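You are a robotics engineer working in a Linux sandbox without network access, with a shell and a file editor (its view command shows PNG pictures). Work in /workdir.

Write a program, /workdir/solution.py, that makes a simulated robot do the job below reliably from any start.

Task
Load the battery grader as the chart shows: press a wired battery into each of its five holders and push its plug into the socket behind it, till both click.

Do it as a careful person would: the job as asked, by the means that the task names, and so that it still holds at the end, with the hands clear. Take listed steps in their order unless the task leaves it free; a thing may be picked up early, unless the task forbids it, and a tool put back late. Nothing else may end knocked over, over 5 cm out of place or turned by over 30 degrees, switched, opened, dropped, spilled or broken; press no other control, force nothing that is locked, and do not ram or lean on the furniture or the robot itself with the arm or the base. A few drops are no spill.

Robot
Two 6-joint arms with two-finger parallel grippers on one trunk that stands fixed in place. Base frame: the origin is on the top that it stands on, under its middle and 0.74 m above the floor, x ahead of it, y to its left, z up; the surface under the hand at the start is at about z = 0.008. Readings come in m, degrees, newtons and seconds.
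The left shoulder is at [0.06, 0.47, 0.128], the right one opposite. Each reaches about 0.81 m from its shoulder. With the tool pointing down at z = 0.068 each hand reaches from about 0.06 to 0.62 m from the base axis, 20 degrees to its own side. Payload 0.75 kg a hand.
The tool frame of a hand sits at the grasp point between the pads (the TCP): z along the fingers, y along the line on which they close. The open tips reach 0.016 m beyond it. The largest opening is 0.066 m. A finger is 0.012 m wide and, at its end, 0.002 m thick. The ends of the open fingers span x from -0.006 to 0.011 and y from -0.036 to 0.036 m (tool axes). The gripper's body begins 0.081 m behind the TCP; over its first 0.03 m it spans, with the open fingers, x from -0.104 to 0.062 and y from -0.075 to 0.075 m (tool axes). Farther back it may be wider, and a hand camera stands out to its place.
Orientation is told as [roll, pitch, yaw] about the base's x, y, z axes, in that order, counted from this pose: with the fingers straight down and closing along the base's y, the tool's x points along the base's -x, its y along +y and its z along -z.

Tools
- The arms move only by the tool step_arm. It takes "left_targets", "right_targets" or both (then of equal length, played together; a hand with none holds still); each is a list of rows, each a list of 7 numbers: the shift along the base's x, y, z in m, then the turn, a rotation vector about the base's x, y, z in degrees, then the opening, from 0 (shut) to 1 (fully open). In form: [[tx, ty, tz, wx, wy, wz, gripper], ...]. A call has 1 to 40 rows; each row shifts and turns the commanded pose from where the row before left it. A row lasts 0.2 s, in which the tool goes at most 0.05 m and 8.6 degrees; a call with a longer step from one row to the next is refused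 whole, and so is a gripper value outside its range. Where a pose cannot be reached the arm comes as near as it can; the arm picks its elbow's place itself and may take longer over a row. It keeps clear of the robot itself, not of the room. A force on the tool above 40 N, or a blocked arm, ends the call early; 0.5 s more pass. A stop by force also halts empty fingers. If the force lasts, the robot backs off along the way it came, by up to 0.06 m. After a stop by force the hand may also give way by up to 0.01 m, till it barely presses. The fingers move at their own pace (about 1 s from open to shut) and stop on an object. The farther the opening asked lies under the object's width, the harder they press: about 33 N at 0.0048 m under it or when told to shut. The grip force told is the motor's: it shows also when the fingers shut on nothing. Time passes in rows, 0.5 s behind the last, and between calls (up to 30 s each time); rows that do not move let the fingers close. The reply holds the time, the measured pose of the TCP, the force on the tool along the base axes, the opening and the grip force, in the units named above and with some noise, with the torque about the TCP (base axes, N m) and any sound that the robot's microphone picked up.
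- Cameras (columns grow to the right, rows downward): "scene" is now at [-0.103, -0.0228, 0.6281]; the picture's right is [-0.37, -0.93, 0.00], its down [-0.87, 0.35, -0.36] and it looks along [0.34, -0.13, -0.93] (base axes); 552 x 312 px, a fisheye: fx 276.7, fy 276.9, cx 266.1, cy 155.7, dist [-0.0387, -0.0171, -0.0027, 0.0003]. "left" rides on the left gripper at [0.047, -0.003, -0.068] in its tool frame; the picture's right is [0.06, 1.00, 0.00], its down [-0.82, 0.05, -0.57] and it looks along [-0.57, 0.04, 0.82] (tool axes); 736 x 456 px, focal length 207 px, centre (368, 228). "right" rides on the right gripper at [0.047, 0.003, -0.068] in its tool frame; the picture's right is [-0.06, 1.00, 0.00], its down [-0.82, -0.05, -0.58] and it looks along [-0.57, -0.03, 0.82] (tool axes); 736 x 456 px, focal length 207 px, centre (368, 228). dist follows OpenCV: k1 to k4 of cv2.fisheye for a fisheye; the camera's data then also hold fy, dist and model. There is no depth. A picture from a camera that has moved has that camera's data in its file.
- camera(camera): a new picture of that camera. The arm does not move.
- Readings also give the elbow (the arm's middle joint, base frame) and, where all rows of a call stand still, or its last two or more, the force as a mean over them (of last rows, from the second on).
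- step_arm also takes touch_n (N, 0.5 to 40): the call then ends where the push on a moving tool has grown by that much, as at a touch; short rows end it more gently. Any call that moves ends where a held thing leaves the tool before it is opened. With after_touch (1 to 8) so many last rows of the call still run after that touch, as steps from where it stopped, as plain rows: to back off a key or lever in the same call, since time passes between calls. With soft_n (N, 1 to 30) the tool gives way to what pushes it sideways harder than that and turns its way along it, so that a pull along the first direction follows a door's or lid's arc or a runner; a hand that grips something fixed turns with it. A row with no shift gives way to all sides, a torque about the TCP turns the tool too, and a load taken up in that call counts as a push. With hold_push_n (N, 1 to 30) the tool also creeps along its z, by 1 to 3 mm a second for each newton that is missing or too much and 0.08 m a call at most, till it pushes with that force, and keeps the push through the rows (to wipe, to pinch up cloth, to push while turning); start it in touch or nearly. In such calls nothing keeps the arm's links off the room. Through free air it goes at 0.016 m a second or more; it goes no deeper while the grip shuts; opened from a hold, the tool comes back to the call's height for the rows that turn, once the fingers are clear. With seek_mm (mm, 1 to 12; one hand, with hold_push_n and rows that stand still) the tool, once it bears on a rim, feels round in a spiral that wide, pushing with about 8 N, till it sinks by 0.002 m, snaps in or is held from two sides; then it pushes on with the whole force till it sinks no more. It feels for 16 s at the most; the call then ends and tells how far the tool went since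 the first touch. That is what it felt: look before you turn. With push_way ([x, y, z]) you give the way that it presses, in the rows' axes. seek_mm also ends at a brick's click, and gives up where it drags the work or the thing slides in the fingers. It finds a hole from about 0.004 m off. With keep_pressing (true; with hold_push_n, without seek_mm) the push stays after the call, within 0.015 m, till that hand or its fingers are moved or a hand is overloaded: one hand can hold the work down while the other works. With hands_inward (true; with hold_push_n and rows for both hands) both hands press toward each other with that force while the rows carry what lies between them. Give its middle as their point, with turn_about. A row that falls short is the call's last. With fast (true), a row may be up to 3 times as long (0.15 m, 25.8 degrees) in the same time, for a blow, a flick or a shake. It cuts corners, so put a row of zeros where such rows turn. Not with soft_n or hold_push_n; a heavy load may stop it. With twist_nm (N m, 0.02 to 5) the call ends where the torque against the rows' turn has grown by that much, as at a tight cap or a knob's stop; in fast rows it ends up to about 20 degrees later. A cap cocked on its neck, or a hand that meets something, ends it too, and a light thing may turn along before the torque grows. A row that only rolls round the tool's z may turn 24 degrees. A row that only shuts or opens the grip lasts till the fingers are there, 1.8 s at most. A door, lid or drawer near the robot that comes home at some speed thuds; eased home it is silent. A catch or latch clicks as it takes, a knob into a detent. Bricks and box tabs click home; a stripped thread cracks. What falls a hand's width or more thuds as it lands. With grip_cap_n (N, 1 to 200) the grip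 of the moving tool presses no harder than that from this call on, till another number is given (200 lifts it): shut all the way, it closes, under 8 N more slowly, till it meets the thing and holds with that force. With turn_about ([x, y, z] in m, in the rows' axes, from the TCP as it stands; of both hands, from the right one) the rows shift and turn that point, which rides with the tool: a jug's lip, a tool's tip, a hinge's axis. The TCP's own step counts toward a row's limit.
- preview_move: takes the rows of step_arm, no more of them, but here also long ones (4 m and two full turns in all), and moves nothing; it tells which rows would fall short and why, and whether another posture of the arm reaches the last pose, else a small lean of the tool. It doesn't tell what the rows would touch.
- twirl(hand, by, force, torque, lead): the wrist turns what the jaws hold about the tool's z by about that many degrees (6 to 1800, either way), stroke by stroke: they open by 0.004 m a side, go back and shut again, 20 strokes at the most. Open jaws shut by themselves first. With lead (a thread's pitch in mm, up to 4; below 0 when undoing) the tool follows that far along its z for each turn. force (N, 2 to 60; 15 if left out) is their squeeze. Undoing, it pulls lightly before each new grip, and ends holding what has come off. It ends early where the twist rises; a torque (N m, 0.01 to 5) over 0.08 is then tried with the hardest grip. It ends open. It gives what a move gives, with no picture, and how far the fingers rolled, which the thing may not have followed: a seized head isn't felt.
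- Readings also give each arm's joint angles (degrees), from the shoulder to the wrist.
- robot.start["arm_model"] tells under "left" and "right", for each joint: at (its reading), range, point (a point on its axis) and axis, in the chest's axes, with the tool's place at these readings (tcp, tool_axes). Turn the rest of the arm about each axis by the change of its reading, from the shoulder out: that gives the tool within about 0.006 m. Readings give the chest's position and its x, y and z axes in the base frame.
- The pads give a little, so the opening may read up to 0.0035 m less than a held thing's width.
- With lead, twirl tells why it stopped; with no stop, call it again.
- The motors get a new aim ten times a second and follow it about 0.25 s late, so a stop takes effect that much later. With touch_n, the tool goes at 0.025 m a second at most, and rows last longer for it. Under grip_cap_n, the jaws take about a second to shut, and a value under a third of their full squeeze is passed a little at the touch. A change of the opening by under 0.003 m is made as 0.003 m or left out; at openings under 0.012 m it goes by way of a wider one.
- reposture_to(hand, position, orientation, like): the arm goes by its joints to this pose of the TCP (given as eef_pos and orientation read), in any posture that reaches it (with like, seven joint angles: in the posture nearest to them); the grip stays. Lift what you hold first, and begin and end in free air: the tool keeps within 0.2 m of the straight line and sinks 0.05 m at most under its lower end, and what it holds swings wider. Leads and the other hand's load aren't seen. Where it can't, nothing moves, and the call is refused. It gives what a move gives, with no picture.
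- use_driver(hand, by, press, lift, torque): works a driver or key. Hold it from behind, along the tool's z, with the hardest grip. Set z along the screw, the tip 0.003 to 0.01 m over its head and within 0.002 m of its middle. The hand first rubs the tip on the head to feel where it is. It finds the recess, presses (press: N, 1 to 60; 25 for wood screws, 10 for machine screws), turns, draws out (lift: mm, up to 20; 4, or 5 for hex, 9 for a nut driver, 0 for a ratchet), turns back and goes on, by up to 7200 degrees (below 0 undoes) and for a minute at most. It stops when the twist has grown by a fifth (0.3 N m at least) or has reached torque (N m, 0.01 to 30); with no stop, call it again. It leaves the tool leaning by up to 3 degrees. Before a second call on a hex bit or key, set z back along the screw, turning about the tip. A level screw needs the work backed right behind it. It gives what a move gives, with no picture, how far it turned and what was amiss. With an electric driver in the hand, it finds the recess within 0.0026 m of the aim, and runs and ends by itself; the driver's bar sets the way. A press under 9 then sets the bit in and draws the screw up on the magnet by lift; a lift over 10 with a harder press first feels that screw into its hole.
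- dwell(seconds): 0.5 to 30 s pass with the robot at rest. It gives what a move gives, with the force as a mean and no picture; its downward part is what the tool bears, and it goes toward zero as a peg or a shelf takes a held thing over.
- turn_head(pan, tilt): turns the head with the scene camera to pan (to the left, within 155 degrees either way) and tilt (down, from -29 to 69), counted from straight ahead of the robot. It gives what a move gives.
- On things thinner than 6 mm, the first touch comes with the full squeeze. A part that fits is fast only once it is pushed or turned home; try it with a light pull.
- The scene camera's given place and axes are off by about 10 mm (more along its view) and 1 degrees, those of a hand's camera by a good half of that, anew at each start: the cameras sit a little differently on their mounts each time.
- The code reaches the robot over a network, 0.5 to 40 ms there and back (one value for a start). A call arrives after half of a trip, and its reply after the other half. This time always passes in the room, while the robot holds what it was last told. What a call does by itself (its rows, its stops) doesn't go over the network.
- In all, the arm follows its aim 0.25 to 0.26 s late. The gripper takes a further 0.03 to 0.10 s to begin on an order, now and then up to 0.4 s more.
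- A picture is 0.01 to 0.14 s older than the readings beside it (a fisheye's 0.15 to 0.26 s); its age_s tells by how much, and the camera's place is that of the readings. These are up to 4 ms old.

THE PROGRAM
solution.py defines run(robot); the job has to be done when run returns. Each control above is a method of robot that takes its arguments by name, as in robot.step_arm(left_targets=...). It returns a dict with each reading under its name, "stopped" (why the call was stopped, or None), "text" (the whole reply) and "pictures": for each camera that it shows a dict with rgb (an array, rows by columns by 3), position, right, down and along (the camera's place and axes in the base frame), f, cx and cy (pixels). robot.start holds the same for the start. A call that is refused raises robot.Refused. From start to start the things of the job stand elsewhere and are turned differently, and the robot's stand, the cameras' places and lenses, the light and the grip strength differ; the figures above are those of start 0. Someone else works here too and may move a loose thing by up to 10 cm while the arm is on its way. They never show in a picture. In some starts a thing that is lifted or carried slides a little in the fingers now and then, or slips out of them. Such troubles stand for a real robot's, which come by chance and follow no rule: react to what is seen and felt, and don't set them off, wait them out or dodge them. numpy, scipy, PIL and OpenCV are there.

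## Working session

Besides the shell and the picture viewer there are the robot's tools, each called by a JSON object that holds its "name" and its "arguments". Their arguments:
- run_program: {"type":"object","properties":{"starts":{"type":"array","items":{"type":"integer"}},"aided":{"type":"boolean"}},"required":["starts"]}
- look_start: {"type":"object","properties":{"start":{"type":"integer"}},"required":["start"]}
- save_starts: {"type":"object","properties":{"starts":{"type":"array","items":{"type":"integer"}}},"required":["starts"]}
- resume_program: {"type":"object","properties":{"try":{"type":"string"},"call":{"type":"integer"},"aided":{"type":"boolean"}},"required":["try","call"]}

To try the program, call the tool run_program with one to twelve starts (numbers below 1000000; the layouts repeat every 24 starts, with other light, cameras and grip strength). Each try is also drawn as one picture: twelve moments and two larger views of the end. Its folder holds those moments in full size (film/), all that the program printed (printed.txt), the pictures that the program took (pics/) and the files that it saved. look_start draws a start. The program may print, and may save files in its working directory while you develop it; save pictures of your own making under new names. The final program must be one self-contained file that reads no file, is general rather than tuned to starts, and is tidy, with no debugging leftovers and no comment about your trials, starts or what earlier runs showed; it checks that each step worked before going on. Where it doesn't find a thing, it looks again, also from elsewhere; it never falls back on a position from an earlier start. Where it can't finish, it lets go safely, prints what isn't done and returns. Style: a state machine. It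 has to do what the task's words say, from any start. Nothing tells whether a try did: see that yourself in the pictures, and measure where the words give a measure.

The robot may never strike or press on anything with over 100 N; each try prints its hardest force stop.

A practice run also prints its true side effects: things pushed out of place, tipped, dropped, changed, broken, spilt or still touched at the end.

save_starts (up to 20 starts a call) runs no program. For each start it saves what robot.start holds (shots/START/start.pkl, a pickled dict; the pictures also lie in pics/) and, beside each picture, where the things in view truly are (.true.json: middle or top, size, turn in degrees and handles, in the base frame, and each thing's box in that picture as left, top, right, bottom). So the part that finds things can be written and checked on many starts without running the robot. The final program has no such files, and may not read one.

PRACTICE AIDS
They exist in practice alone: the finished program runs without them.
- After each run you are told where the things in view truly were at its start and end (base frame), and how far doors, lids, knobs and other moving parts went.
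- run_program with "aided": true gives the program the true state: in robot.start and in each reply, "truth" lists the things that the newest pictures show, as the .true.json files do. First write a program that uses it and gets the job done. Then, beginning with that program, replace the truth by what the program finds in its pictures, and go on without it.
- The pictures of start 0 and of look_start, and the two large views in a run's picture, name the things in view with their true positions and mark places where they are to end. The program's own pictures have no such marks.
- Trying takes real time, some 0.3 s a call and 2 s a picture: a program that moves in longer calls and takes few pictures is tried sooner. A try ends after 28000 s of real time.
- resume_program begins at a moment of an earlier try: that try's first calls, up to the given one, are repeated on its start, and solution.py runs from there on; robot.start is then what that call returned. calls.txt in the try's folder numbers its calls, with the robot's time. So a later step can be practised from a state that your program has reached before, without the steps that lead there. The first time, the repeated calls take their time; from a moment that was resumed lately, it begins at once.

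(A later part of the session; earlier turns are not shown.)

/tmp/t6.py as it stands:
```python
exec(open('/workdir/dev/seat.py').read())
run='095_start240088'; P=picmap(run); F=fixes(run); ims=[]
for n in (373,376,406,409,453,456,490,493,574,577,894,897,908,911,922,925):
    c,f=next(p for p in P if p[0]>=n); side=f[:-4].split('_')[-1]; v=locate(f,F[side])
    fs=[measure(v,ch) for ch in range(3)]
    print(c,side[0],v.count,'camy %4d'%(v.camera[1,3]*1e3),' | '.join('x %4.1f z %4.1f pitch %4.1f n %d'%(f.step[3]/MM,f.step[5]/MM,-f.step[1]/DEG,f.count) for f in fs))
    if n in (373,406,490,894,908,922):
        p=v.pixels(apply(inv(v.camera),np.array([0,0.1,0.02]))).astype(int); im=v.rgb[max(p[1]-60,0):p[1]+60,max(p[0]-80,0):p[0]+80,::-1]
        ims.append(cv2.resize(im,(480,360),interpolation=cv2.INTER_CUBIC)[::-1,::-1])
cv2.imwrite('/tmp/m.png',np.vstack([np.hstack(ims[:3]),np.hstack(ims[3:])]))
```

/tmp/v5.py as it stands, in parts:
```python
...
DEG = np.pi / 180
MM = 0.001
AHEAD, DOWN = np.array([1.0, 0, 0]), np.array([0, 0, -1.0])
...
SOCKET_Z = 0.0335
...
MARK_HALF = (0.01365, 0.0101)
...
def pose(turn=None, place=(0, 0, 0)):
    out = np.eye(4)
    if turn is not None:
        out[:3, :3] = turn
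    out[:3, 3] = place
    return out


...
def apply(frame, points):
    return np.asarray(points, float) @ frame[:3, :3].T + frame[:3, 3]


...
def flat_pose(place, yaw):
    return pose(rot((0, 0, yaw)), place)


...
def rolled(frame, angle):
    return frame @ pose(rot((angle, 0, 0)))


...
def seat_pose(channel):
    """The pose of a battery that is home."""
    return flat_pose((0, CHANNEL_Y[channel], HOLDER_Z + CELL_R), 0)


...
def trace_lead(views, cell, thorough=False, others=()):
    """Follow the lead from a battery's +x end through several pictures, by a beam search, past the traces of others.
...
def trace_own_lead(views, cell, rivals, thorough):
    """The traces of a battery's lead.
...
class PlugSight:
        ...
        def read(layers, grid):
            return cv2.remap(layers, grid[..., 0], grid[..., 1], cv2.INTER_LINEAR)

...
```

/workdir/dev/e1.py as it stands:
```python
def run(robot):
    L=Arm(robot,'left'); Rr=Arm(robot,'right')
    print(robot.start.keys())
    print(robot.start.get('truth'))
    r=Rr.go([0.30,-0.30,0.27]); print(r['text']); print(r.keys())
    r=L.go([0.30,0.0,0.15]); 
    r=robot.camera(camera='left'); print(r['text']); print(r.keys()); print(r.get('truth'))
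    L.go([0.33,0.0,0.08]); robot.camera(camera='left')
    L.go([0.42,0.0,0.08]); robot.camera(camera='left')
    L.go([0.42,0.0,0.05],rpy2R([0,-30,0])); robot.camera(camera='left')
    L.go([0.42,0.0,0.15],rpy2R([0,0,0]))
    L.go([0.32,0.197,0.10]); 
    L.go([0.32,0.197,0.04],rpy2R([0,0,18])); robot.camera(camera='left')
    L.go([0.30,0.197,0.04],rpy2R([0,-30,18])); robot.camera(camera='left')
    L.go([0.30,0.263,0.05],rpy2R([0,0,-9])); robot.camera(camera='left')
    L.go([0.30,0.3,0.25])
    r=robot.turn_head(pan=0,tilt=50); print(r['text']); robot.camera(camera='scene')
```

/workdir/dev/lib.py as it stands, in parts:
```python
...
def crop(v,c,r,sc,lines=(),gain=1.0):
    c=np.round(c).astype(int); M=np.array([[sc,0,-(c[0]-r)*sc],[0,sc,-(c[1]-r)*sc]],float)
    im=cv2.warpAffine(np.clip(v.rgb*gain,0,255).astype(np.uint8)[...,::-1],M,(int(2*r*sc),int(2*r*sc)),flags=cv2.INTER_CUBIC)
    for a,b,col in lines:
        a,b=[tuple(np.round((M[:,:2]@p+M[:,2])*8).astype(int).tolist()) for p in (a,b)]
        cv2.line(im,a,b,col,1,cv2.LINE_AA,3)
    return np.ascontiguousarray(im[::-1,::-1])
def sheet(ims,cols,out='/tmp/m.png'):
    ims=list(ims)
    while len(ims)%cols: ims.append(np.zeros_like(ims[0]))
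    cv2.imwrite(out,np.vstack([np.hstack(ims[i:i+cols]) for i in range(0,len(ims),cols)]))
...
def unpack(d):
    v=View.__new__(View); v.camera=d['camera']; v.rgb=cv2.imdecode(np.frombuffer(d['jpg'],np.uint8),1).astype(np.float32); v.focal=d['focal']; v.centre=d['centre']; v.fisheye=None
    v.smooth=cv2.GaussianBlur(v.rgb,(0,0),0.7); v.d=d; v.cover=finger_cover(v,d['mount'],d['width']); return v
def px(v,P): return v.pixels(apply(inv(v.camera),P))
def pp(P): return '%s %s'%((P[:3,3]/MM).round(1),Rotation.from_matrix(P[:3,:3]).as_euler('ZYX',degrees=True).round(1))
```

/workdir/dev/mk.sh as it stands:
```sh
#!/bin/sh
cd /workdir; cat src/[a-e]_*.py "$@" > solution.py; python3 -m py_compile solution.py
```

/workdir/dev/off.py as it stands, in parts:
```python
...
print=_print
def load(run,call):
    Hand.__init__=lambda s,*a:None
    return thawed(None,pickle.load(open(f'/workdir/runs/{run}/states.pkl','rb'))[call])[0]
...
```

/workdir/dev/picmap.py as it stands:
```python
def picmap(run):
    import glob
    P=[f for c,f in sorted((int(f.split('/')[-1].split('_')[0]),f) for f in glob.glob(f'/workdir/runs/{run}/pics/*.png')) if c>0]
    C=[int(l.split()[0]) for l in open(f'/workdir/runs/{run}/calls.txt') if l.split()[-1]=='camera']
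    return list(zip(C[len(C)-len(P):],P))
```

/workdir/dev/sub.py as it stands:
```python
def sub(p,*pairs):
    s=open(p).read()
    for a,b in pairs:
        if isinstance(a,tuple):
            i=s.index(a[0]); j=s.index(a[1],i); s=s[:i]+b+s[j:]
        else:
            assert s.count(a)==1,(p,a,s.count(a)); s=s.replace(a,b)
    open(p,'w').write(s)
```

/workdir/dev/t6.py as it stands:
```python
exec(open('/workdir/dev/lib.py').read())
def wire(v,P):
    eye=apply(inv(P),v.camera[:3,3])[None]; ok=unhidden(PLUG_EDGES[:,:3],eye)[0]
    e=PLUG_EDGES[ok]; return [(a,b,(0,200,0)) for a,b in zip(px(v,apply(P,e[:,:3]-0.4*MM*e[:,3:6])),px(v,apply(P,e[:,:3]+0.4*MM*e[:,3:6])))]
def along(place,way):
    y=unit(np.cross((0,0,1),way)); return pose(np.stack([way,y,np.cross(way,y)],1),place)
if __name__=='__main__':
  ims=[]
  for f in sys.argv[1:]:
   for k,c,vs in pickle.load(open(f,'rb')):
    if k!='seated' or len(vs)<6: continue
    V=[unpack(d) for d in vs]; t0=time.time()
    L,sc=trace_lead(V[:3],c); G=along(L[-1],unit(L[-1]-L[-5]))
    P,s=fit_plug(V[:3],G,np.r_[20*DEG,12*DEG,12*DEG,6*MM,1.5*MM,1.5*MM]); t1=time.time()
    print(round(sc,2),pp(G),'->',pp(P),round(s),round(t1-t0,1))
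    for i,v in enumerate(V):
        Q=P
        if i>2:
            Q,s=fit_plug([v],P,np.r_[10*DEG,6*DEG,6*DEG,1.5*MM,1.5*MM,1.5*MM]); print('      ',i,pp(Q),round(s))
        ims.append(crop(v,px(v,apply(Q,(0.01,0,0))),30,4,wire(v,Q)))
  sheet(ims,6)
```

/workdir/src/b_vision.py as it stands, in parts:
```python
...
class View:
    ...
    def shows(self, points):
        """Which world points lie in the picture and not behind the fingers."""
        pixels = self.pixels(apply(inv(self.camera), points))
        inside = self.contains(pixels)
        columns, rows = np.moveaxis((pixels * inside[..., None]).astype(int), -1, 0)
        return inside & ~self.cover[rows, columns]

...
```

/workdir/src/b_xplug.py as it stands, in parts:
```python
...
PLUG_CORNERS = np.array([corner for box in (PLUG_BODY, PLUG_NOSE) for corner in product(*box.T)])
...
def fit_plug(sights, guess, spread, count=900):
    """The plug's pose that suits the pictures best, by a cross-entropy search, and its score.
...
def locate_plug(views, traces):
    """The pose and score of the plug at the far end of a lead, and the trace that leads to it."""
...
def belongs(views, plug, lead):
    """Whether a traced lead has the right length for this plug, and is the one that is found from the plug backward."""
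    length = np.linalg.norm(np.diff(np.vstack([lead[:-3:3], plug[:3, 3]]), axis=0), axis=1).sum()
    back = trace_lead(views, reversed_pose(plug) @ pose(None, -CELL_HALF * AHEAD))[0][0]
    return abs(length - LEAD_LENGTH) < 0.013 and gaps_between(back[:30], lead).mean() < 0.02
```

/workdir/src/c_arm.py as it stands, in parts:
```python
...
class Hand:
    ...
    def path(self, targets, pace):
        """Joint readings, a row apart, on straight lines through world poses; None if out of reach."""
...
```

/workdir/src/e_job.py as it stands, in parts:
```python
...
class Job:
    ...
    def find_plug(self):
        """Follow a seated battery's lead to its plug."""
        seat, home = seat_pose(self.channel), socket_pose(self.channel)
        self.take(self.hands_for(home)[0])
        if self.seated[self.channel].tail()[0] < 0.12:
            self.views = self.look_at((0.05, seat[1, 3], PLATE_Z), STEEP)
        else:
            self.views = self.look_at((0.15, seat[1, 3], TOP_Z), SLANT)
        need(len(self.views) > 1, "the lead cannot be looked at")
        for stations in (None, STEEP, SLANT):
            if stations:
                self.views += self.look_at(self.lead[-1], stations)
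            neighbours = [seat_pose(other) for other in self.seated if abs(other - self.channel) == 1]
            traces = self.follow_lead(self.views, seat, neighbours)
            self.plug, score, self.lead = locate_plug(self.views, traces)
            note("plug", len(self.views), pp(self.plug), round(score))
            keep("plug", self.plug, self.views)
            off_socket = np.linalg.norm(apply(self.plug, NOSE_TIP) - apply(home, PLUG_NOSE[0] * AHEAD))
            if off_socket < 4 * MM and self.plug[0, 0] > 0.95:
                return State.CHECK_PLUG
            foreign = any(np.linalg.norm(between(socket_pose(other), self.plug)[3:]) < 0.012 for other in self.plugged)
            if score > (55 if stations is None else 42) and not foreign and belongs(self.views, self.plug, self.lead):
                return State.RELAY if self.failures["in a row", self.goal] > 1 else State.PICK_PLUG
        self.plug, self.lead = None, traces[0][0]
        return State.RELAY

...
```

```bash
cd /workdir && cat src/b_wlead.py | sed -n 1,101p; cat src/b_xplug.py | sed -n 1,130p; sed -n '/def crop/,$p' dev/lib.py
```

```text
# ---------------------------------------------------------------------------- leads

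LEAD_STEPS = 36
LEAD_STEP = LEAD_LENGTH / LEAD_STEPS
BENDS = np.array([(0.0, 0.0)] + [(angle * np.cos(turn), angle * np.sin(turn))
                                 for ring, angle in enumerate(np.array([7, 15, 27, 43, 62]) * DEG)
                                 for turn in (np.arange(8) + ring / 2) * np.pi / 4])


def lead_odds(view):
    """For each pixel, the log odds that a red lead runs there, high up and low down; zero where it may be hidden."""
    level = np.clip(100 * redness(view.smooth) + 100, 0, 255)
    neutral = min(np.median(level[grey(view.smooth) >= grey(view.smooth).mean()]), 100)
    ridge = np.maximum(level - np.maximum(cv2.medianBlur(level.astype(np.uint8), 21), neutral), 0) / 100
    odds = np.log(0.3 + 3 * ridge / (ridge + 0.3))
    blue = ndimage.maximum_filter(blueness(view.smooth), 3) > 0.4
    covers = view.cover, view.cover | blue & (odds < 0)
    return np.dstack([np.where(hidden, 0, odds) for hidden in covers]).astype(np.float32)


def read_at(view, odds, points):
    """The log odds of a lead at a grid of world points; zero outside of the picture."""
    grid = np.clip(view.pixels(apply(inv(view.camera), points)), -9, 9999).astype(np.float32)
    high, low = cv2.remap(odds, grid[..., 0], grid[..., 1], cv2.INTER_LINEAR).transpose(2, 0, 1)
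    return np.where(points[..., 2] > HOLDER_Z + 2 * CELL_R, high, low)


def root_odds(views, cell):
    """The mean log odds that a lead leaves a battery's +x end."""
    stubs = apply(cell, MM * GRID[GRID[:, 0] == 0][:, None] + np.outer(CELL_HALF + MM * np.arange(1.5, 6), AHEAD))
    odds = [read_at(view, lead_odds(view), stubs) for view in views]
    return np.max(np.mean(np.sum(odds, axis=0) / np.maximum(np.count_nonzero(odds, axis=0), 1), axis=1))


def trace_lead(views, cell, thorough=False, others=()):
    """Follow the lead from a battery's +x end through several pictures, by a beam search, past the traces of others.

    Gives the best trace of each likely length, the best of all first: its points, and the mean
    log odds of a step in one picture. A thorough search is wider, and also goes on under what covers the lead.
    """
    layers = [lead_odds(view) for view in views]
    for (view, layer), other in product(zip(views, layers), others):
        pixels = np.clip(view.pixels(apply(inv(view.camera), other)), -9999, 9999)
        cv2.polylines(layer, [pixels.round().astype(np.int32)], False, (0, 0), 5)
    places = apply(cell, (CELL_HALF, 0, 0) + 1.5 * MM * GRID[GRID[:, 0] == 0])
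    ways = np.tile(cell[:3, 0], (len(places), 1))
    scores, trails, covered = np.zeros(len(places)), places[:, None], np.zeros(len(places), bool)
    beam = 2500 if thorough else 500
    traces = []
    for step in range(1, LEAD_STEPS + 6):
        bends = BENDS * (1.4 if step < 5 else 1)
        across = unit(np.cross(ways, (0.01, 0.02, 1)))
        aside = bends[:, :1] * across[:, None] + bends[:, 1:] * np.cross(ways, across)[:, None]
        angle = np.linalg.norm(bends, axis=1)
        turned = np.cos(angle)[:, None] * ways[:, None] + np.sinc(angle / np.pi)[:, None] * aside
        ends = places[:, None] + LEAD_STEP * turned
        odds = [sum(read_at(view, layer, ends - back * turned) for back in (0, LEAD_STEP / 2)) / 2
                for view, layer in zip(views, layers)]
        seen = np.count_nonzero(odds, axis=0)
        gain = np.sum(odds, axis=0) / np.maximum(seen, 2) - 0.25 * (seen == 0)
        gain += 0.5 * np.minimum(np.min(odds, axis=0), 0)
        missed = gain < -0.4
        gain[missed & covered[:, None] & thorough] = -0.4
        local = apply(inv(cell), ends)
        inside = (np.abs(local[..., 0]) < CELL_HALF) & (np.linalg.norm(local[..., 1:], axis=2) < CELL_R - 1.5 * MM)
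        sunk = ends[..., 2] < ground(ends, -5 * MM) - 3 * MM
        bending = np.log1p((np.linalg.norm(BENDS, axis=1) / (25 * DEG)) ** 2)
        total = (scores[:, None] + gain - inside - 2 * sunk - bending).ravel()
        order = np.argsort(-total)[:30 * beam]
        ends, turned = ends.reshape(-1, 3), turned.reshape(-1, 3)
        bins = (np.round(np.c_[ends[order] / size, turned[order] * 2]).astype(np.int64) @ 1000 ** np.arange(6)
                for size in (1.2 * MM, 5 * MM))
        keep = order[np.union1d(*(np.sort(np.unique(labels, return_index=True)[1])[:beam] for labels in bins))]
        places, ways, scores, covered = ends[keep], turned[keep], total[keep], missed.ravel()[keep]
        trails = np.concatenate([trails[keep // len(BENDS)], places[:, None]], axis=1)
        if step >= LEAD_STEPS - 2:
            traces.append((trails[0], scores[0] / (step + 1)))
    return sorted(traces, key=lambda trace: -trace[1] * len(trace[0]))


def trace_own_lead(views, cell, rivals, thorough):
    """The traces of a battery's lead.

    A stretch that a rival battery's trace shares goes to the one that needs it more; in doubt, the two do not cross.
    """
    def worth(one, two):
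        apart = one[0][[0, -1], 1] - two[0][[0, -1], 1]
        return one[1] + two[1] + 0.1 * (apart.prod() > 0)

    traces, taken = trace_lead(views, cell, thorough), []
    for rival in rivals:
        own, other = traces[0], trace_lead(views, rival)[0]
        if np.count_nonzero(gaps_between(own[0], other[0]) < 5 * MM) > 4:
            without = trace_lead(views, cell, True, taken + [other[0]])
            if worth(without[0], other) > worth(own, trace_lead(views, rival, True, [own[0]])[0]):
                traces, taken = without, taken + [other[0]]
    return traces




# ---------------------------------------------------------------------------- plugs

def plug_samples():
    """Points on the plug's edges (place, direction, both faces' normals) and on its faces."""
    edges, faces, axes = [], [], np.eye(3)
    for box in (PLUG_BODY, PLUG_NOSE):
        middle, half = box.mean(axis=0), (box[1] - box[0]) / 2
        for a, b, c in ((0, 1, 2), (1, 2, 0), (2, 0, 1)):
            run, first, second = axes[[a, b, c]] * half
            count = round(half[a] / (1.3 * MM))
            for u, v in ((1, 1), (1, -1), (-1, 1), (-1, -1)):
                corner = middle + u * first + v * second
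                if box is PLUG_BODY or corner[0] > box[0, 0] + MM:
                    edges += [np.r_[corner + t * run, axes[a], u * axes[b], v * axes[c]]
                              for t in 0.7 * np.linspace(-1, 1, count)]
                inward = (0.5 * (u * first + v * second) + (box is PLUG_NOSE and a > 0) * axes[0] * 1.2 * MM)
                faces += [middle + side * run + inward for side in (1, -1)]
    return np.array(edges, np.float32), np.array(faces, np.float32)


PLUG_EDGES, PLUG_FACES = plug_samples()
PLUG_CORNERS = np.array([corner for box in (PLUG_BODY, PLUG_NOSE) for corner in product(*box.T)])
PLUG_TAIL = np.float32([(-1, 0, 0), (-2.5, 0, 0), (-4, 0, 0)]) * MM


def unhidden(points, eyes, front=np.inf):
    """For each eye, which of the points in the plug's frame the plug does not hide, nor a socket beyond `front`."""
    rays = 1 / (eyes[:, None] - points + 1e-9)
    free = points[:, 0] < front
    for low, high in np.float32([PLUG_BODY, PLUG_NOSE]):
        near, far = (low + 1e-5 - points) * rays, (high - 1e-5 - points) * rays
        free = free & (np.maximum(np.minimum(near, far).max(axis=2), 0) > np.maximum(near, far).min(axis=2))
    return free


class PlugSight:
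    """Tells how well poses of a plug agree with one picture."""

    def __init__(self, view, blur):
        self.view = view
        white = np.percentile(grey(view.smooth), 90)
        level = cv2.GaussianBlur(view.rgb[..., 1:].mean(axis=2), (0, 0), blur) / white
        self.slopes = np.dstack(np.gradient(level)[::-1]).astype(np.float32) * blur
        colour = np.maximum(np.abs(redness(view.smooth)), np.abs(blueness(view.smooth) + 0.07))
        pale = np.clip((grey(view.smooth) / white - 0.2) / 0.15, 0, 1) * np.clip((0.25 - colour) / 0.1, 0, 1)
        lead = lead_odds(view)[..., 1]
        plain = ~view.cover & (ndimage.maximum_filter(lead, 5) <= 0)
        self.layers = np.dstack([pale, lead, ~view.cover, plain]).astype(np.float32)

    def scores(self, turns, places, front=np.inf):
        camera = self.view.camera
        eyes = np.einsum("nij,ni->nj", turns, camera[:3, 3] - places).astype(np.float32)
        turns, places = camera[:3, :3].T @ turns, (places - camera[:3, 3]) @ camera[:3, :3]

        def project(points):
            pixels = self.view.pixels(points @ turns.transpose(0, 2, 1) + places[:, None])
            return np.clip(pixels, -9, 9999).astype(np.float32)

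        def read(layers, grid):
            return cv2.remap(layers, grid[..., 0], grid[..., 1], cv2.INTER_LINEAR)

        points = PLUG_EDGES[:, :3]
        grid = project(points)
        run = project(points + MM * PLUG_EDGES[:, 3:6]) - grid
        size = np.linalg.norm(run, axis=2) + 1e-6
        slope = read(self.slopes, grid)
        across = np.abs(slope[..., 0] * run[..., 1] - slope[..., 1] * run[..., 0]) / size
        along = np.abs(np.sum(slope * run, axis=2)) / size
        rays = unit(eyes[:, None] - points)
        facing = np.minimum(*(np.sum(rays * PLUG_EDGES[:, i:i + 3], axis=2) for i in (6, 9)))
        weight = unhidden(points, eyes, front) * read(self.layers, grid)[..., 3]
        weight = weight * np.where(facing > 0, np.minimum(facing / 0.3, 1), 1)
        sharpness = np.log((across + 0.008) / (along + 0.008)) + 0.3 * np.log1p(across / 0.008) - 0.4
        total = np.sum(weight * size * sharpness, axis=1)
        total *= np.maximum(places[:, 2], 0.05) / (self.view.focal[0] * MM)
        grid = project(PLUG_FACES)
        pale, _, open_, _ = read(self.layers, grid).transpose(2, 0, 1)
        rough = np.log1p(np.linalg.norm(read(self.slopes, grid), axis=2) / 0.03)
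        total -= np.sum(unhidden(PLUG_FACES, eyes, front) * open_ * (3 * (1 - pale) + rough), axis=1)
        return total + 2 * np.sum(unhidden(PLUG_TAIL, eyes) * read(self.layers, project(PLUG_TAIL))[..., 1], axis=1)


def fit_plug(sights, guess, spread, count=900):
    """The plug's pose that suits the pictures best, by a cross-entropy search, and its score.

    `sights` holds the pictures at each blur. `spread` is the doubt of the guess: turns about the
    plug's middle and shifts, in its own axes. A steep pose counts less, as it is mostly the
    mirror image of a flatter one.
    """
    random = np.random.default_rng(0)
    middle = PLUG_BODY.mean(axis=0)
    steps = random.normal(size=(3 * count, 6))
    for blur, pictures in sights.items():
        for _ in range(3):
            turns = Rotation.from_rotvec(steps[:, :3] * spread[:3]).as_matrix()
            places = apply(guess, middle + steps[:, 3:] * spread[3:] - turns @ middle)
            turns = guess[:3, :3] @ turns
            steepness = np.maximum(np.abs(turns[:, 2, 0]) - 0.55, 0) / 0.07
            scores = sum(sight.scores(turns, places) - steepness ** 2 for sight in pictures)
            depths = sinking(PLUG_CORNERS @ turns.transpose(0, 2, 1) + places[:, None])
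            best = np.argsort(np.sum(steps ** 2, axis=1) + len(pictures) * (depths / MM) ** 2 - scores)[:40]
            elite = steps[best]
            doubt = np.cov(elite.T) / 3 + (0.04 * blur) ** 2 * np.eye(6)
            scatter = random.multivariate_normal(np.zeros(6), doubt, count)
            steps = np.vstack([elite, elite[np.arange(count) % 40] + scatter])
    return pose(turns[best[0]], places[best[0]]), scores[best[0]]


def sights_of(views, blurs):
    return {blur: [PlugSight(view, blur) for view in views] for blur in blurs}


def plug_gap(views, home):
    """How far a plug stands out of its socket, and its score."""
    gaps = np.arange(-3, 10, 0.5) * MM
    places = apply(home, np.array(list(product(-gaps, (-0.6 * MM, 0, 0.6 * MM), (0,)))))
    turns = np.tile(home[:3, :3], (len(places), 1, 1))
    front = PLUG_NOSE[0, 0] + MM / 10
    scores = sum(PlugSight(view, 1).scores(turns, places, front).reshape(-1, 3).max(axis=1) for view in views)
    return gaps[np.argmax(scores)], scores.max()


def held_plug_outline(eye):
    """The edges of a held plug, seen from behind: its front before a socket, its rear, and the lead's root."""
    (long, wide, high), front = PLUG_BODY[1], PLUG_NOSE[1]
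    if not unhidden(front[None] * (1, 0, 1), eye[None]).all():
        front = np.array([long, front[1], high])
    tip = front * (1, -0.75, 1), front * (1, 0.75, 1), DOWN
def crop(v,c,r,sc,lines=(),gain=1.0):
    c=np.round(c).astype(int); M=np.array([[sc,0,-(c[0]-r)*sc],[0,sc,-(c[1]-r)*sc]],float)
    im=cv2.warpAffine(np.clip(v.rgb*gain,0,255).astype(np.uint8)[...,::-1],M,(int(2*r*sc),int(2*r*sc)),flags=cv2.INTER_CUBIC)
    for a,b,col in lines:
        a,b=[tuple(np.round((M[:,:2]@p+M[:,2])*8).astype(int).tolist()) for p in (a,b)]
        cv2.line(im,a,b,col,1,cv2.LINE_AA,3)
    return np.ascontiguousarray(im[::-1,::-1])
def sheet(ims,cols,out='/tmp/m.png'):
    ims=list(ims)
    while len(ims)%cols: ims.append(np.zeros_like(ims[0]))
    cv2.imwrite(out,np.vstack([np.hstack(ims[i:i+cols]) for i in range(0,len(ims),cols)]))
import json
def picview(f):
    d=json.load(open(f[:-4]+'.json')); d['rgb']=cv2.imread(f)[...,::-1]; v=View(d); v.camera=v.told; return v
def unpack(d):
    v=View.__new__(View); v.camera=d['camera']; v.rgb=cv2.imdecode(np.frombuffer(d['jpg'],np.uint8),1).astype(np.float32); v.focal=d['focal']; v.centre=d['centre']; v.fisheye=None
    v.smooth=cv2.GaussianBlur(v.rgb,(0,0),0.7); v.d=d; v.cover=finger_cover(v,d['mount'],d['width']); return v
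def px(v,P): return v.pixels(apply(inv(v.camera),P))
def pp(P): return '%s %s'%((P[:3,3]/MM).round(1),Rotation.from_matrix(P[:3,:3]).as_euler('ZYX',degrees=True).round(1))
```

```bash
cd /workdir && cat > /tmp/v9.py <<'EOF'
exec(open('/workdir/dev/off.py').read())
D=[d for d in pickle.load(open('/workdir/runs/127_start600065/data.pkl','rb')) if d[0]=='plug']
print(len(D))
T=[]
for k in (2,5,8):
    V=[unpack(x) for x in D[k][2]]
    L,s=trace_own_lead(V,seat_pose(0),[seat_pose(1)],True)[0]; print(k,s,len(L)); print((L[16:]/MM).round().T)
    for i in (0,1,2,6):
        v=V[i]; c=px(v,L[20:].mean(axis=0)); p=px(v,L)
        T.append(crop(v,c,50,4,[(a,a+0.2*(b-a),(0,255,0)) for a,b in zip(p,p[1:])]))
sheet(T,4)
EOF
python3 /tmp/v9.py
```

```text
18
2 0.49000547480946566 36
[[ 72.  75.  78.  81.  85.  89.  93.  95.  98.  99. 100. 101. 102. 104. 106. 109. 111. 113. 115. 116.]
 [167. 169. 171. 173. 174. 174. 175. 175. 175. 174. 174. 173. 172. 171. 170. 169. 168. 167. 166. 166.]
 [ 43.  45.  46.  47.  49.  50.  51.  48.  45.  41.  37.  33.  30.  26.  23.  20.  17.  14.  10.   7.]]
5 0.36658280500323964 35
[[ 58.  57.  55.  54.  53.  52.  51.  50.  49.  48.  47.  46.  44.  43.  42.  42.  42.  43.  44.]
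 [170. 174. 178. 181. 185. 189. 193. 197. 198. 200. 201. 201. 203. 205. 207. 210. 213. 216. 218.]
 [ 43.  44.  44.  45.  45.  46.  46.  46.  42.  39.  35.  31.  28.  25.  22.  19.  16.  13.  10.]]
8 0.39531826395028974 35
[[ 72.  75.  77.  80.  82.  85.  87.  90.  92.  93.  93.  92.  92.  93.  94.  95.  98. 100. 102.]
 [146. 149. 153. 156. 159. 162. 165. 168. 170. 173. 174. 175. 176. 177. 178. 178. 178. 178. 178.]
 [ 49.  50.  50.  50.  49.  49.  49.  48.  47.  43.  40.  36.  32.  28.  24.  21.  18.  14.  11.]]
```

View /tmp/m.png

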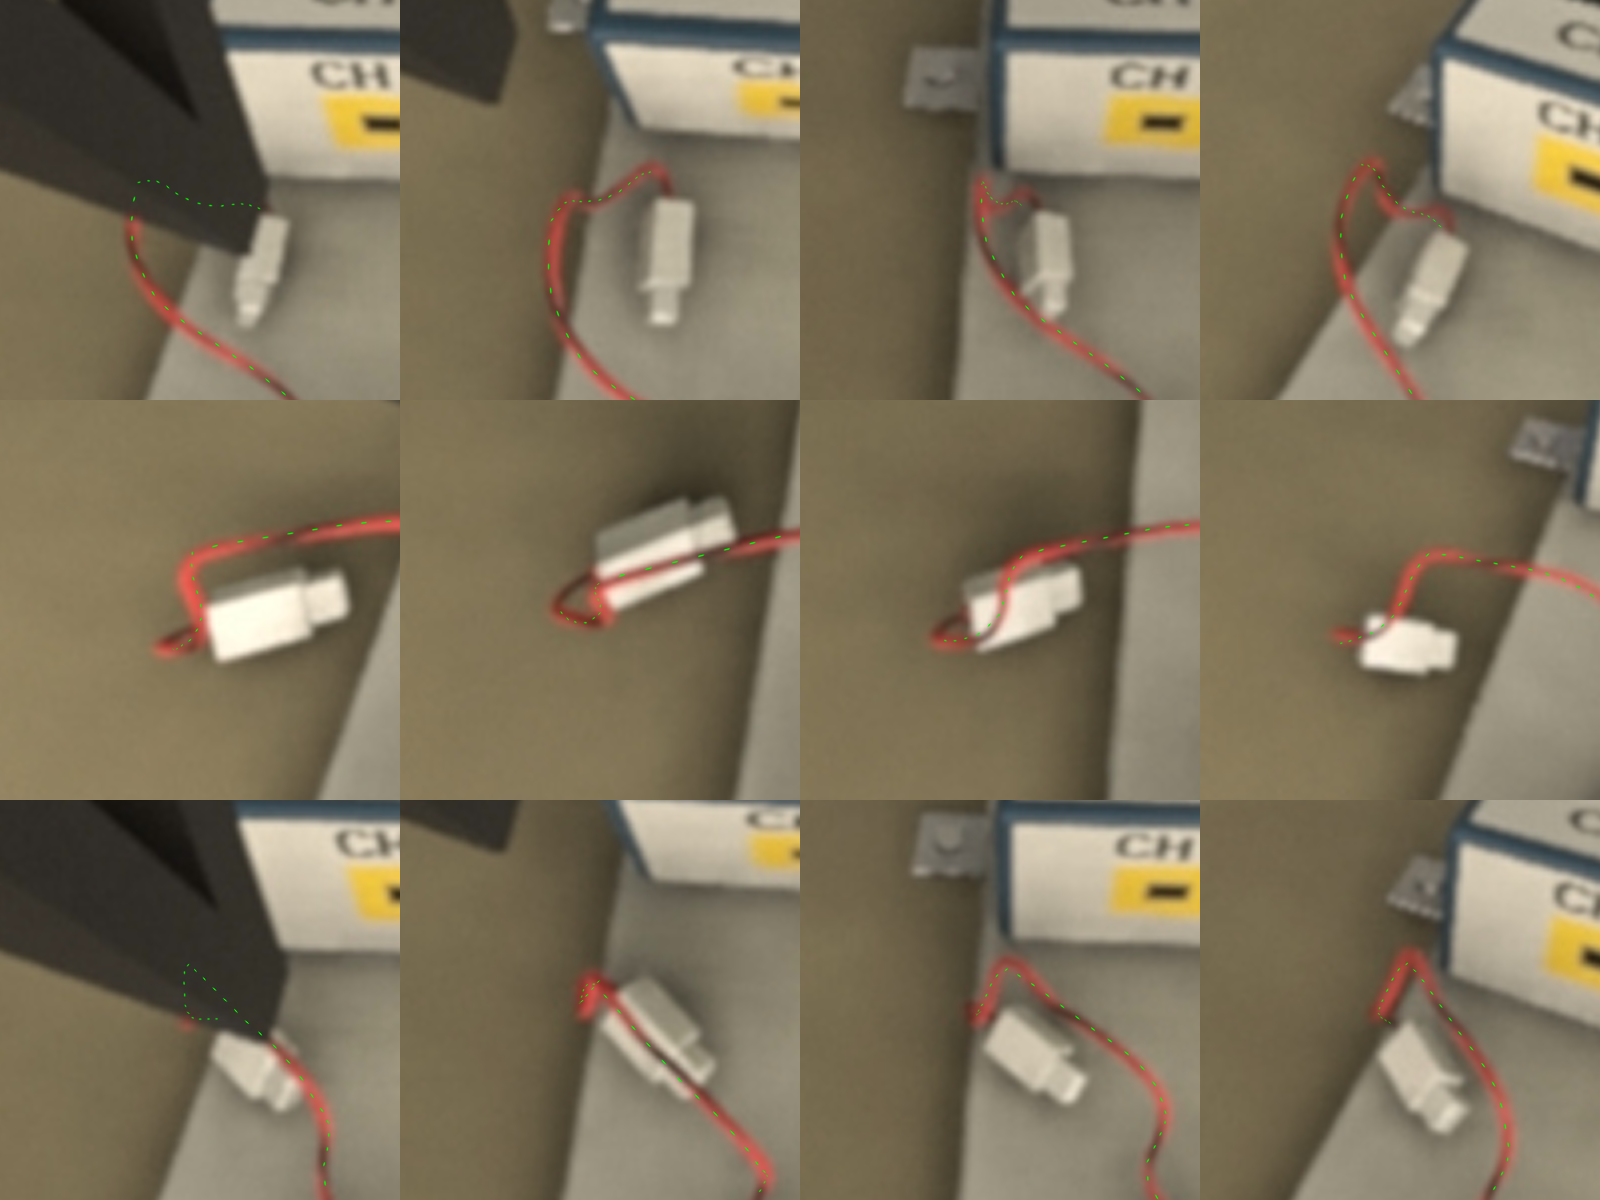

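```bash
cd /workdir && sed -n 140,174p src/b_xplug.py; grep -n "def pointing" -A6 src/a_head.py
```

```text
def fit_held_plug(view, mount, guess):
    """The fit of a held plug that finds the most edges and strays least from a guess in the tool frame."""
    def score(fit):
        return fit.count - np.linalg.norm(between(guess, fit.pose).reshape(2, 3), axis=1) @ (0.15 / DEG, 0.5 / MM)

    spread = [1 * DEG, 4 * DEG, 1 * DEG, 1 * MM, 0.5 * MM, 1.5 * MM]
    shifts = (0, 0), (2, 1.5), (-2, -1.5), (4, 3), (-4, -3), (-7, -3), (0, -3), (-1, -6), (-4, -6), (-1, -9)
    starts = [pitched(guess, pitch * DEG) @ pose(None, (x * MM, 0, z * MM))
              for x, z in shifts for pitch in range(-24, 24, 8)]
    fits = (Fit(view, held_plug_outline, mount, start, spread, (5, 3, 2), PLUG_BODY.mean(axis=0)) for start in starts)
    return max(fits, key=score)


def locate_plug(views, traces):
    """The pose and score of the plug at the far end of a lead, and the trace that leads to it."""
    lead = traces[0][0]
    around = apply(pointing(lead[-1], lead[-1] - lead[-6]), MM * GRID[::6] * (7, 5, 5) + (0.008, 0, 0))
    views = sorted(views, key=lambda one: np.linalg.norm(one.camera[:3, 3] - lead[-1]) - one.shows(around).mean())[:3]
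    coarse, fine = sights_of(views, (1.6,)), sights_of(views, (1.3, 0.8))
    spread = np.r_[25 * DEG, 16 * DEG, 16 * DEG, 3 * MM, 2 * MM, 2 * MM]
    leads = [lead[:-2], lead[:-4]] + [trace[0] for trace in traces[:5]]
    ends = [pointing(lead[-1], np.clip(unit(lead[-1] - lead[-4]), (-1, -1, -0.2), (1, 1, 0.4))) for lead in leads]
    fits = [(*fit_plug(coarse, rolled(end, roll * DEG), spread, 250), lead)
            for lead, end in zip(leads, ends) for roll in (0, 60, -60)]
    fits.sort(key=lambda fit: -fit[1])
    fits = [(*fit_plug(fine, plug, spread / 2, 500), lead) for plug, _, lead in fits[:3]]
    return max(fits, key=lambda fit: fit[1])


def belongs(views, plug, lead):
    """Whether a traced lead has the right length for this plug, and is the one that is found from the plug backward."""
    length = np.linalg.norm(np.diff(np.vstack([lead[:-3:3], plug[:3, 3]]), axis=0), axis=1).sum()
    back = trace_lead(views, reversed_pose(plug) @ pose(None, -CELL_HALF * AHEAD))[0][0]
    return abs(length - LEAD_LENGTH) < 0.013 and gaps_between(back[:30], lead).mean() < 0.02
97:def pointing(place, way):
98-    """The pose at place whose x axis runs along way, and whose y axis is level."""
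99-    side = unit(np.cross((0, 0, 1), way))
100-    return pose(np.stack([unit(way), side, np.cross(unit(way), side)], axis=1), place)
101-
102-
103-def pitched(frame, angle):
```

```bash
cd /workdir && cat > /tmp/ed.py <<'EOF'
exec(open("dev/sub.py").read())
sub('src/b_xplug.py',
('''    """The pose and score of the plug at the far end of a lead, and the trace that leads to it."""
''','''    """The pose and score of the plug at the far end of a lead, and the trace that leads to it.

    A plug that is not in line with the trace is sought all round its end, since a trace stops at a sharp kink.
    """
    def best_from(starts):
        fits = [(*fit_plug(coarse, rolled(start, roll * DEG), spread, 250), trace)
                for start, trace in starts for roll in (0, 60, -60)]
        fits.sort(key=lambda fit: -fit[1])
        fits = [(*fit_plug(fine, plug, spread / 2, 500), trace) for plug, _, trace in fits[:3]]
        return max(fits, key=lambda fit: fit[1])

'''),
('''    fits = [(*fit_plug(coarse, rolled(end, roll * DEG), spread, 250), lead)
            for lead, end in zip(leads, ends) for roll in (0, 60, -60)]
    fits.sort(key=lambda fit: -fit[1])
    fits = [(*fit_plug(fine, plug, spread / 2, 500), lead) for plug, _, lead in fits[:3]]
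    return max(fits, key=lambda fit: fit[1])
''','''    in_line = best_from(zip(ends, leads))
    if in_line[1] > LIKELY_PLUG:
        return in_line
    kinked = best_from((flat_pose(lead[-2], yaw * DEG) @ pose(None, 0.007 * AHEAD), lead) for yaw in range(0, 360, 30))
    return kinked if kinked[1] > SURE_PLUG else in_line
'''),
('''PLUG_TAIL = np.float32([(-1, 0, 0), (-2.5, 0, 0), (-4, 0, 0)]) * MM
''','''PLUG_TAIL = np.float32([(-1, 0, 0), (-2.5, 0, 0), (-4, 0, 0)]) * MM
LIKELY_PLUG, SURE_PLUG = 42, 55  # scores of a plug in three pictures
'''))
sub('src/e_job.py',
('''            if score > (55 if stations is None else 42) and not foreign and belongs(self.views, self.plug, self.lead):
''','''            found = score > (LIKELY_PLUG if stations else SURE_PLUG)
            if found and not foreign and belongs(self.views, self.plug, self.lead):
'''))
EOF
python3 /tmp/ed.py; cat > /tmp/k1.py <<'EOF'
import sys
part=int(sys.argv[1])
exec(open('/workdir/dev/off.py').read())
cases=[]
for d in sorted(glob.glob('/workdir/runs/*_start*'))[::-1]:
    if int(d.split('/')[-1][:3])<60 or not os.path.exists(d+'/log.txt') or not os.path.exists(d+'/data.pkl'): continue
    S=[]; ch=None
    for l in open(d+'/log.txt'):
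        if re.match(r'FIND_PLUG \d+',l): ch=int(l.split()[3])
        if re.match(r'    plug \d+ \[',l): S.append((ch,int(l.split()[-1]),int(l.split()[1])))
    low=[(i,s) for i,s in enumerate(S) if s[1]<=42]
    if low: cases.append((d,len(S),low))
print(len(cases),sum(len(c[2]) for c in cases))
out=[]; t0=time.time()
for d,n,low in cases[part::2]:
    if time.time()-t0>420: break
    D=[x for x in pickle.load(open(d+'/data.pkl','rb')) if x[0]=='plug']
    if len(D)!=n: continue
    for i,(ch,s,nv) in low[:16]:
        V=[unpack(x) for x in D[i][2]]
        tr=trace_lead(V,seat_pose(ch),len(V)>5); P,sc,L=locate_plug(V,tr)
        b=sc>42 and belongs(V,P,L)
        print(d.split('/')[-1],i,ch,nv,s,'->',round(sc),b,pp(P),round(np.linalg.norm(np.diff(np.vstack([L[:-3:3],P[:3,3]]),axis=0),axis=1).sum(),3),flush=True)
        if sc>42: out.append((d,i,sc,b,P,L,D[i][2]))
pickle.dump(out,open(f'/tmp/k1_{part}.pkl','wb'))
EOF
(OMP_NUM_THREADS=1 python3 /tmp/k1.py 0 > /tmp/k1_0.txt 2>&1 & OMP_NUM_THREADS=1 python3 /tmp/k1.py 1 > /tmp/k1_1.txt 2>&1; wait); wc -l /tmp/k1_?.txt; head -17 /tmp/k1_0.txt; tail -qn +18 /tmp/k1_0.txt | awk '$7>42'; awk '$7>42' /tmp/k1_1.txt
```

```text
  31 /tmp/k1_0.txt
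  34 /tmp/k1_1.txt
  65 total
25 117
127_start600065 0 0 3 27 -> 23 False [103.4 160.5  31. ] [-176.6  -20.8  -82.4] 0.166
127_start600065 1 0 6 22 -> 172 False [105.3 160.5  14.6] [-176.3    0.5   68.8] 0.13
127_start600065 2 0 9 16 -> 171 False [105.2 160.5  14.6] [-176.5   -0.5   70.8] 0.13
127_start600065 3 0 3 -122 -> 143 True [ 49.  212.9   6.8] [-66.1   3.5  49.7] 0.139
127_start600065 4 0 6 -51 -> 68 False [ 49.3 211.8  10.2] [ -62.5   16.5 -122.1] 0.13
127_start600065 5 0 9 -60 -> 65 True [ 49.4 211.9  10.4] [-62.8  16.1  57.6] 0.132
127_start600065 6 0 3 -22 -> -29 False [104.5 178.7   6.7] [ -4.5  -4.2 -83.5] 0.134
127_start600065 7 0 6 -2 -> 105 True [ 96.1 171.3  14.2] [-130.3   -0.3   39.1] 0.138
127_start600065 8 0 9 4 -> 104 False [ 96.2 171.1  14.1] [-130.7   -0.2   39. ] 0.13
127_start600065 9 0 3 -19 -> -22 False [104.9 175.6  14.7] [  2.9  24.7 -73.5] 0.124
127_start600065 10 0 6 1 -> 92 True [ 99.3 168.7  12.7] [-134.    -1.    11.8] 0.137
127_start600065 11 0 9 11 -> 112 False [ 99.  169.3  14.5] [-132.5   -0.2   40.4] 0.129
127_start600065 12 0 3 -20 -> -9 False [101.1 181.4  19.7] [-130.   -20.5  -49. ] 0.159
127_start600065 13 0 6 -38 -> 133 False [102.2 174.9  11.2] [-131.4   -5.8   31.9] 0.131
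127_start600065 14 0 9 -28 -> 149 False [101.5 176.4  13.3] [-130.3   -0.   -87.5] 0.129
127_start600065 15 0 3 25 -> 51 True [ 96.7 179.7  33.8] [-121.9   15.   -49.6] 0.154
108_start480049 2 1 3 26 -> 63 True [151.1  60.1  76.1] [ -4.  -21.6  -2.2] 0.144
108_start480036 0 4 3 -31 -> 97 True [116.5 -42.4  64.3] [ 59.8   6.5 -45.5] 0.14
103_start480012 0 4 3 11 -> 89 True [ 112.3 -117.1   18.5] [-127.1   12.8  -59. ] 0.14
078_start92 2 1 3 37 -> 65 False [167.5  64.9  76.9] [-95.4  -2.3  28.5] 0.158
076_start77 4 4 3 11 -> 61 True [ 132.  -129.2   71. ] [-92.3  -1.6  13.1] 0.14
076_start77 6 3 3 32 -> 83 True [141.3 -69.2  64.9] [107.  -18.4 130.7] 0.14
108_start480060 6 1 3 37 -> 43 True [152.1  58.5  77.2] [ -3.4 -35.6   1.2] 0.146
102_start480012 0 4 3 -7 -> 97 True [ 111.1 -118.1   21.1] [-127.5   13.   120.9] 0.144
102_start480012 3 4 3 20 -> 68 True [ 107.4 -136.6   19. ] [-152.5   16.   -62.8] 0.141
078_start108 10 2 3 22 -> 58 True [157.4  -0.1  66.4] [-101.7   -9.6   30.1] 0.149
076_start85 17 0 3 -31 -> 95 True [114.2  46.2  27.2] [ -70.6   42.8 -100.9] 0.14
076_start85 18 0 6 -10 -> 63 True [114.6  46.8  26.1] [ -70.8   39.3 -100.8] 0.14
075_start61 0 1 3 -36 -> 55 True [132.9 145.6  66.3] [ 47.  -43.4  68.6] 0.143
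066_start60 0 4 3 11 -> 67 True [117.6 -33.9  12.1] [128.4  -4.6   2.9] 0.145
066_start60 2 4 3 -14 -> 59 True [118.8 -35.3  12.1] [127.5  -3.7   3.6] 0.141
066_start52 3 3 3 20 -> 64 True [150.6 -76.6  77. ] [ -8.1 -24.4   1.8] 0.145
063_start36 0 4 3 -4 -> 87 True [ 98.1 -95.7  32.1] [-175.8  -17.9  -13.5] 0.137
063_start36 1 4 6 -7 -> 129 True [ 97.6 -96.3  34.1] [-176.5  -11.9  -14.1] 0.136
063_start36 2 4 9 5 -> 109 True [ 98.8 -95.2  32.4] [-176.2   -5.8  -12.5] 0.135
063_start36 4 4 3 -7 -> 94 True [  87.  -171.7   22.7] [ 87.6 -16.3  -2.2] 0.149
063_start36 6 4 9 23 -> 107 True [  90.5 -171.3   15.4] [ 92.3 -16.7 -14.4] 0.135
```

```bash
cd /workdir && cat > /tmp/ed.py <<'EOF'
exec(open("dev/sub.py").read())
sub('src/b_xplug.py',('np.vstack([lead[:-3:3], plug[:3, 3]])','np.vstack([lead[:-3:3], lead[-4], plug[:3, 3]])'))
EOF
python3 /tmp/ed.py; sed -n '/def wire/,/def along/p' dev/t6.py; cat > /tmp/k2.py <<'EOF'
exec(open('/workdir/dev/off.py').read())
O=pickle.load(open('/tmp/k1_0.pkl','rb'))+pickle.load(open('/tmp/k1_1.pkl','rb'))
T=[]
print([round(float(np.linalg.norm(np.diff(np.vstack([L[:-3:3],L[-4],P[:3,3]]),axis=0),axis=1).sum()),3) for d,i,sc,b,P,L,vs in O])
for d,i,sc,b,P,L,vs in O:
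    V=[unpack(x) for x in vs]; m=apply(P,PLUG_CORNERS)
    v=min(V,key=lambda v:np.linalg.norm(v.camera[:3,3]-P[:3,3])-v.shows(m).mean())
    lines=[]
    for box in (m[:8],m[8:]):
        p=px(v,box); lines+=[(p[a],p[a|k],(0,255,0)) for a in range(8) for k in (1,2,4) if not a&k]
    c=px(v,m.mean(axis=0)); a=crop(v,c,26,2.7); im=np.hstack([a,crop(v,c,26,2.7,lines)]); cv2.putText(im,'%s %d: %d'%(d.split('/')[-1][:3],i,sc),(2,12),0,0.45,(0,255,255),1); T.append(im)
sheet(T,6)
EOF
python3 /tmp/k2.py
```

```text
def wire(v,P):
    eye=apply(inv(P),v.camera[:3,3])[None]; ok=unhidden(PLUG_EDGES[:,:3],eye)[0]
    e=PLUG_EDGES[ok]; return [(a,b,(0,200,0)) for a,b in zip(px(v,apply(P,e[:,:3]-0.4*MM*e[:,3:6])),px(v,apply(P,e[:,:3]+0.4*MM*e[:,3:6])))]
def along(place,way):
[0.135, 0.135, 0.144, 0.133, 0.133, 0.138, 0.131, 0.137, 0.13, 0.134, 0.132, 0.154, 0.144, 0.14, 0.141, 0.158, 0.14, 0.145, 0.146, 0.146, 0.141, 0.149, 0.14, 0.14, 0.144, 0.14, 0.145, 0.141, 0.146, 0.14, 0.138, 0.137, 0.149, 0.138]
```

View /tmp/m.png

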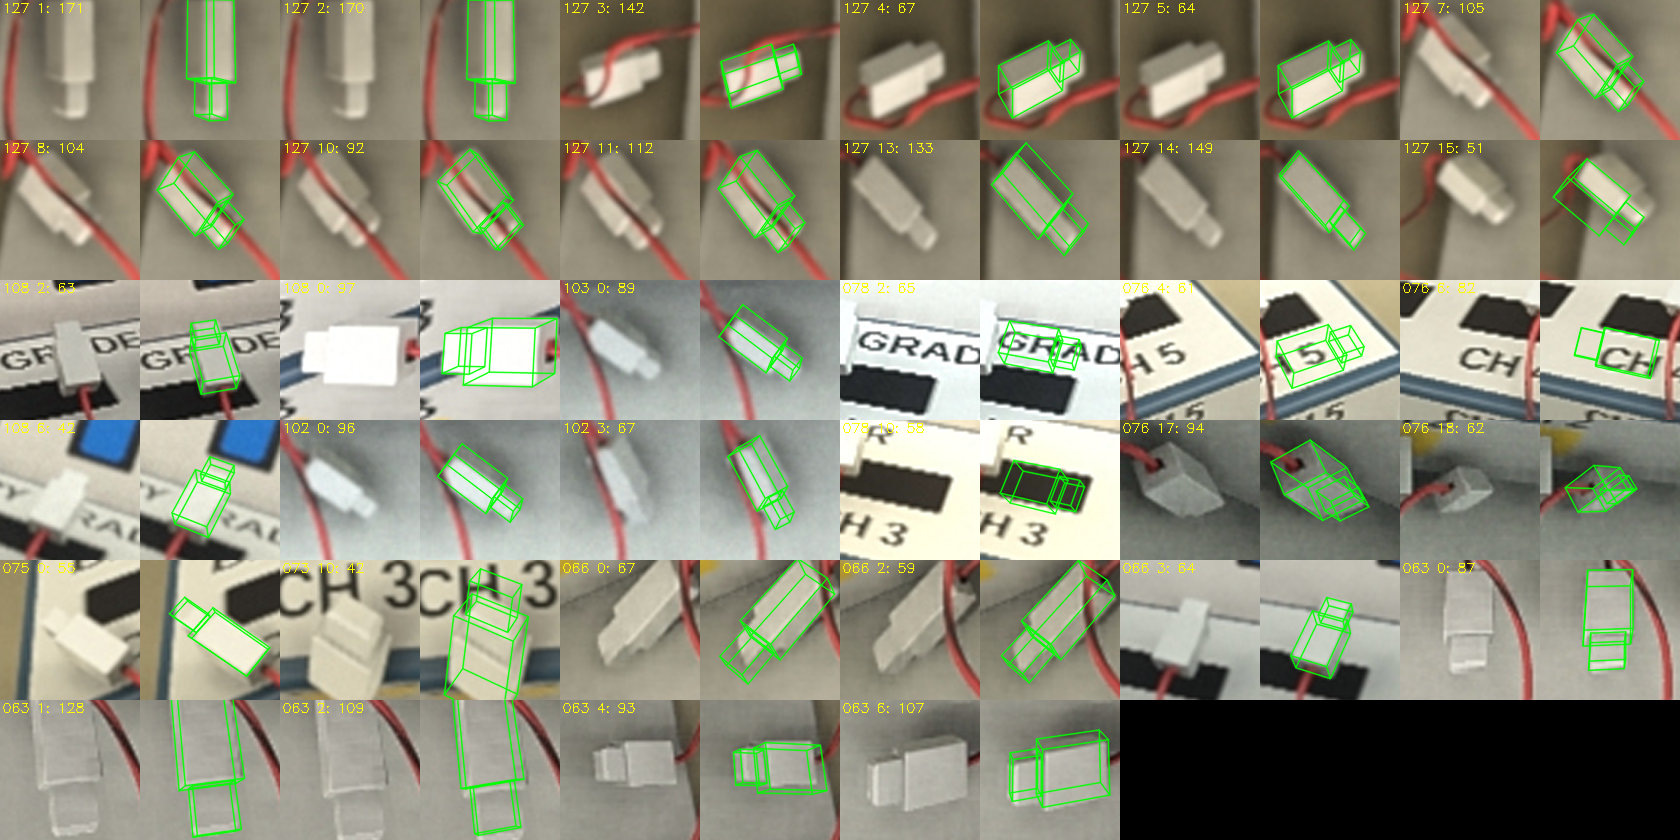

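```bash
cd /workdir && cat > /tmp/ed.py <<'EOF'
exec(open("dev/sub.py").read())
sub('src/b_xplug.py',('''since a trace stops at a sharp kink.
''','''since a trace stops at a sharp kink;
    but only low down, where none of the grader's labels can pass for it.
'''),
('''    if in_line[1] > LIKELY_PLUG:''','''    if in_line[1] > LIKELY_PLUG or lead[-1, 2] > SOCKET_Z + MARK_HALF[1]:'''))
EOF
python3 /tmp/ed.py; sh dev/mk.sh dev/x_dev.py dev/drv.py /tmp/e1.py
```

```text
(no output)
```

{"name": "resume_program", "arguments": {"try": "124_start600065", "call": 959}}

```text
start 600065: the program ran to its end; ended at 1549 s after 268 calls; force stops 0; side effects: none; picture: runs/128_start600065/film.png
truly, at the start (base frame, m): red battery lead middle [0.23, 0.396, 0.003]; wired battery middle [0.151, 0.334, 0.009], turned -56.0 degrees; white lead plug middle [0.3, 0.435, 0.004], turned -56.0 degrees; red battery lead middle [0.302, 0.229, 0.003]; wired battery middle [0.208, 0.264, 0.009], turned -115.0 degrees; white lead plug middle [0.37, 0.188, 0.004], turned -115.0 degrees; red battery lead middle [0.356, 0.278, 0.022]; wired battery middle [0.28, 0.289, 0.009], turned -102.0 degrees; white lead plug middle [0.41, 0.289, 0.004], turned -98.0 degrees; red battery lead middle [0.28, -0.309, 0.003]; wired battery middle [0.18, -0.314, 0.009], turned -82.0 degrees; white lead plug middle [0.358, -0.288, 0.004], turned -82.0 degrees; red battery lead middle [0.409, -0.415, 0.003]; wired battery middle [0.309, -0.413, 0.009], turned -96.0 degrees; white lead plug middle [0.488, -0.432, 0.004], turned -96.0 degrees; loading chart middle [0.671, 0.082, 0.133], turned -91.0 degrees
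truly, at the end (base frame, m): red battery lead middle [0.401, 0.052, 0.021]; wired battery middle [0.329, 0.036, 0.021], turned -90.0 degrees; red battery lead middle [0.401, -0.013, 0.023]; wired battery middle [0.331, -0.03, 0.021], turned -90.0 degrees; red battery lead middle [0.408, 0.132, 0.014]; wired battery middle [0.331, 0.102, 0.021], turned 90.0 degrees; white lead plug middle [0.437, 0.123, 0.017], turned 109.0 degrees; red battery lead middle [0.401, -0.114, 0.022]; wired battery middle [0.329, -0.096, 0.021], turned -90.0 degrees; red battery lead middle [0.406, -0.148, 0.022]; wired battery middle [0.33, -0.162, 0.021], turned -90.0 degrees; loading chart middle [0.671, 0.082, 0.133], turned -91.0 degrees
seated [0, 1, 2, 3, 4] plugged {1, 2, 3, 4} MB 291
```

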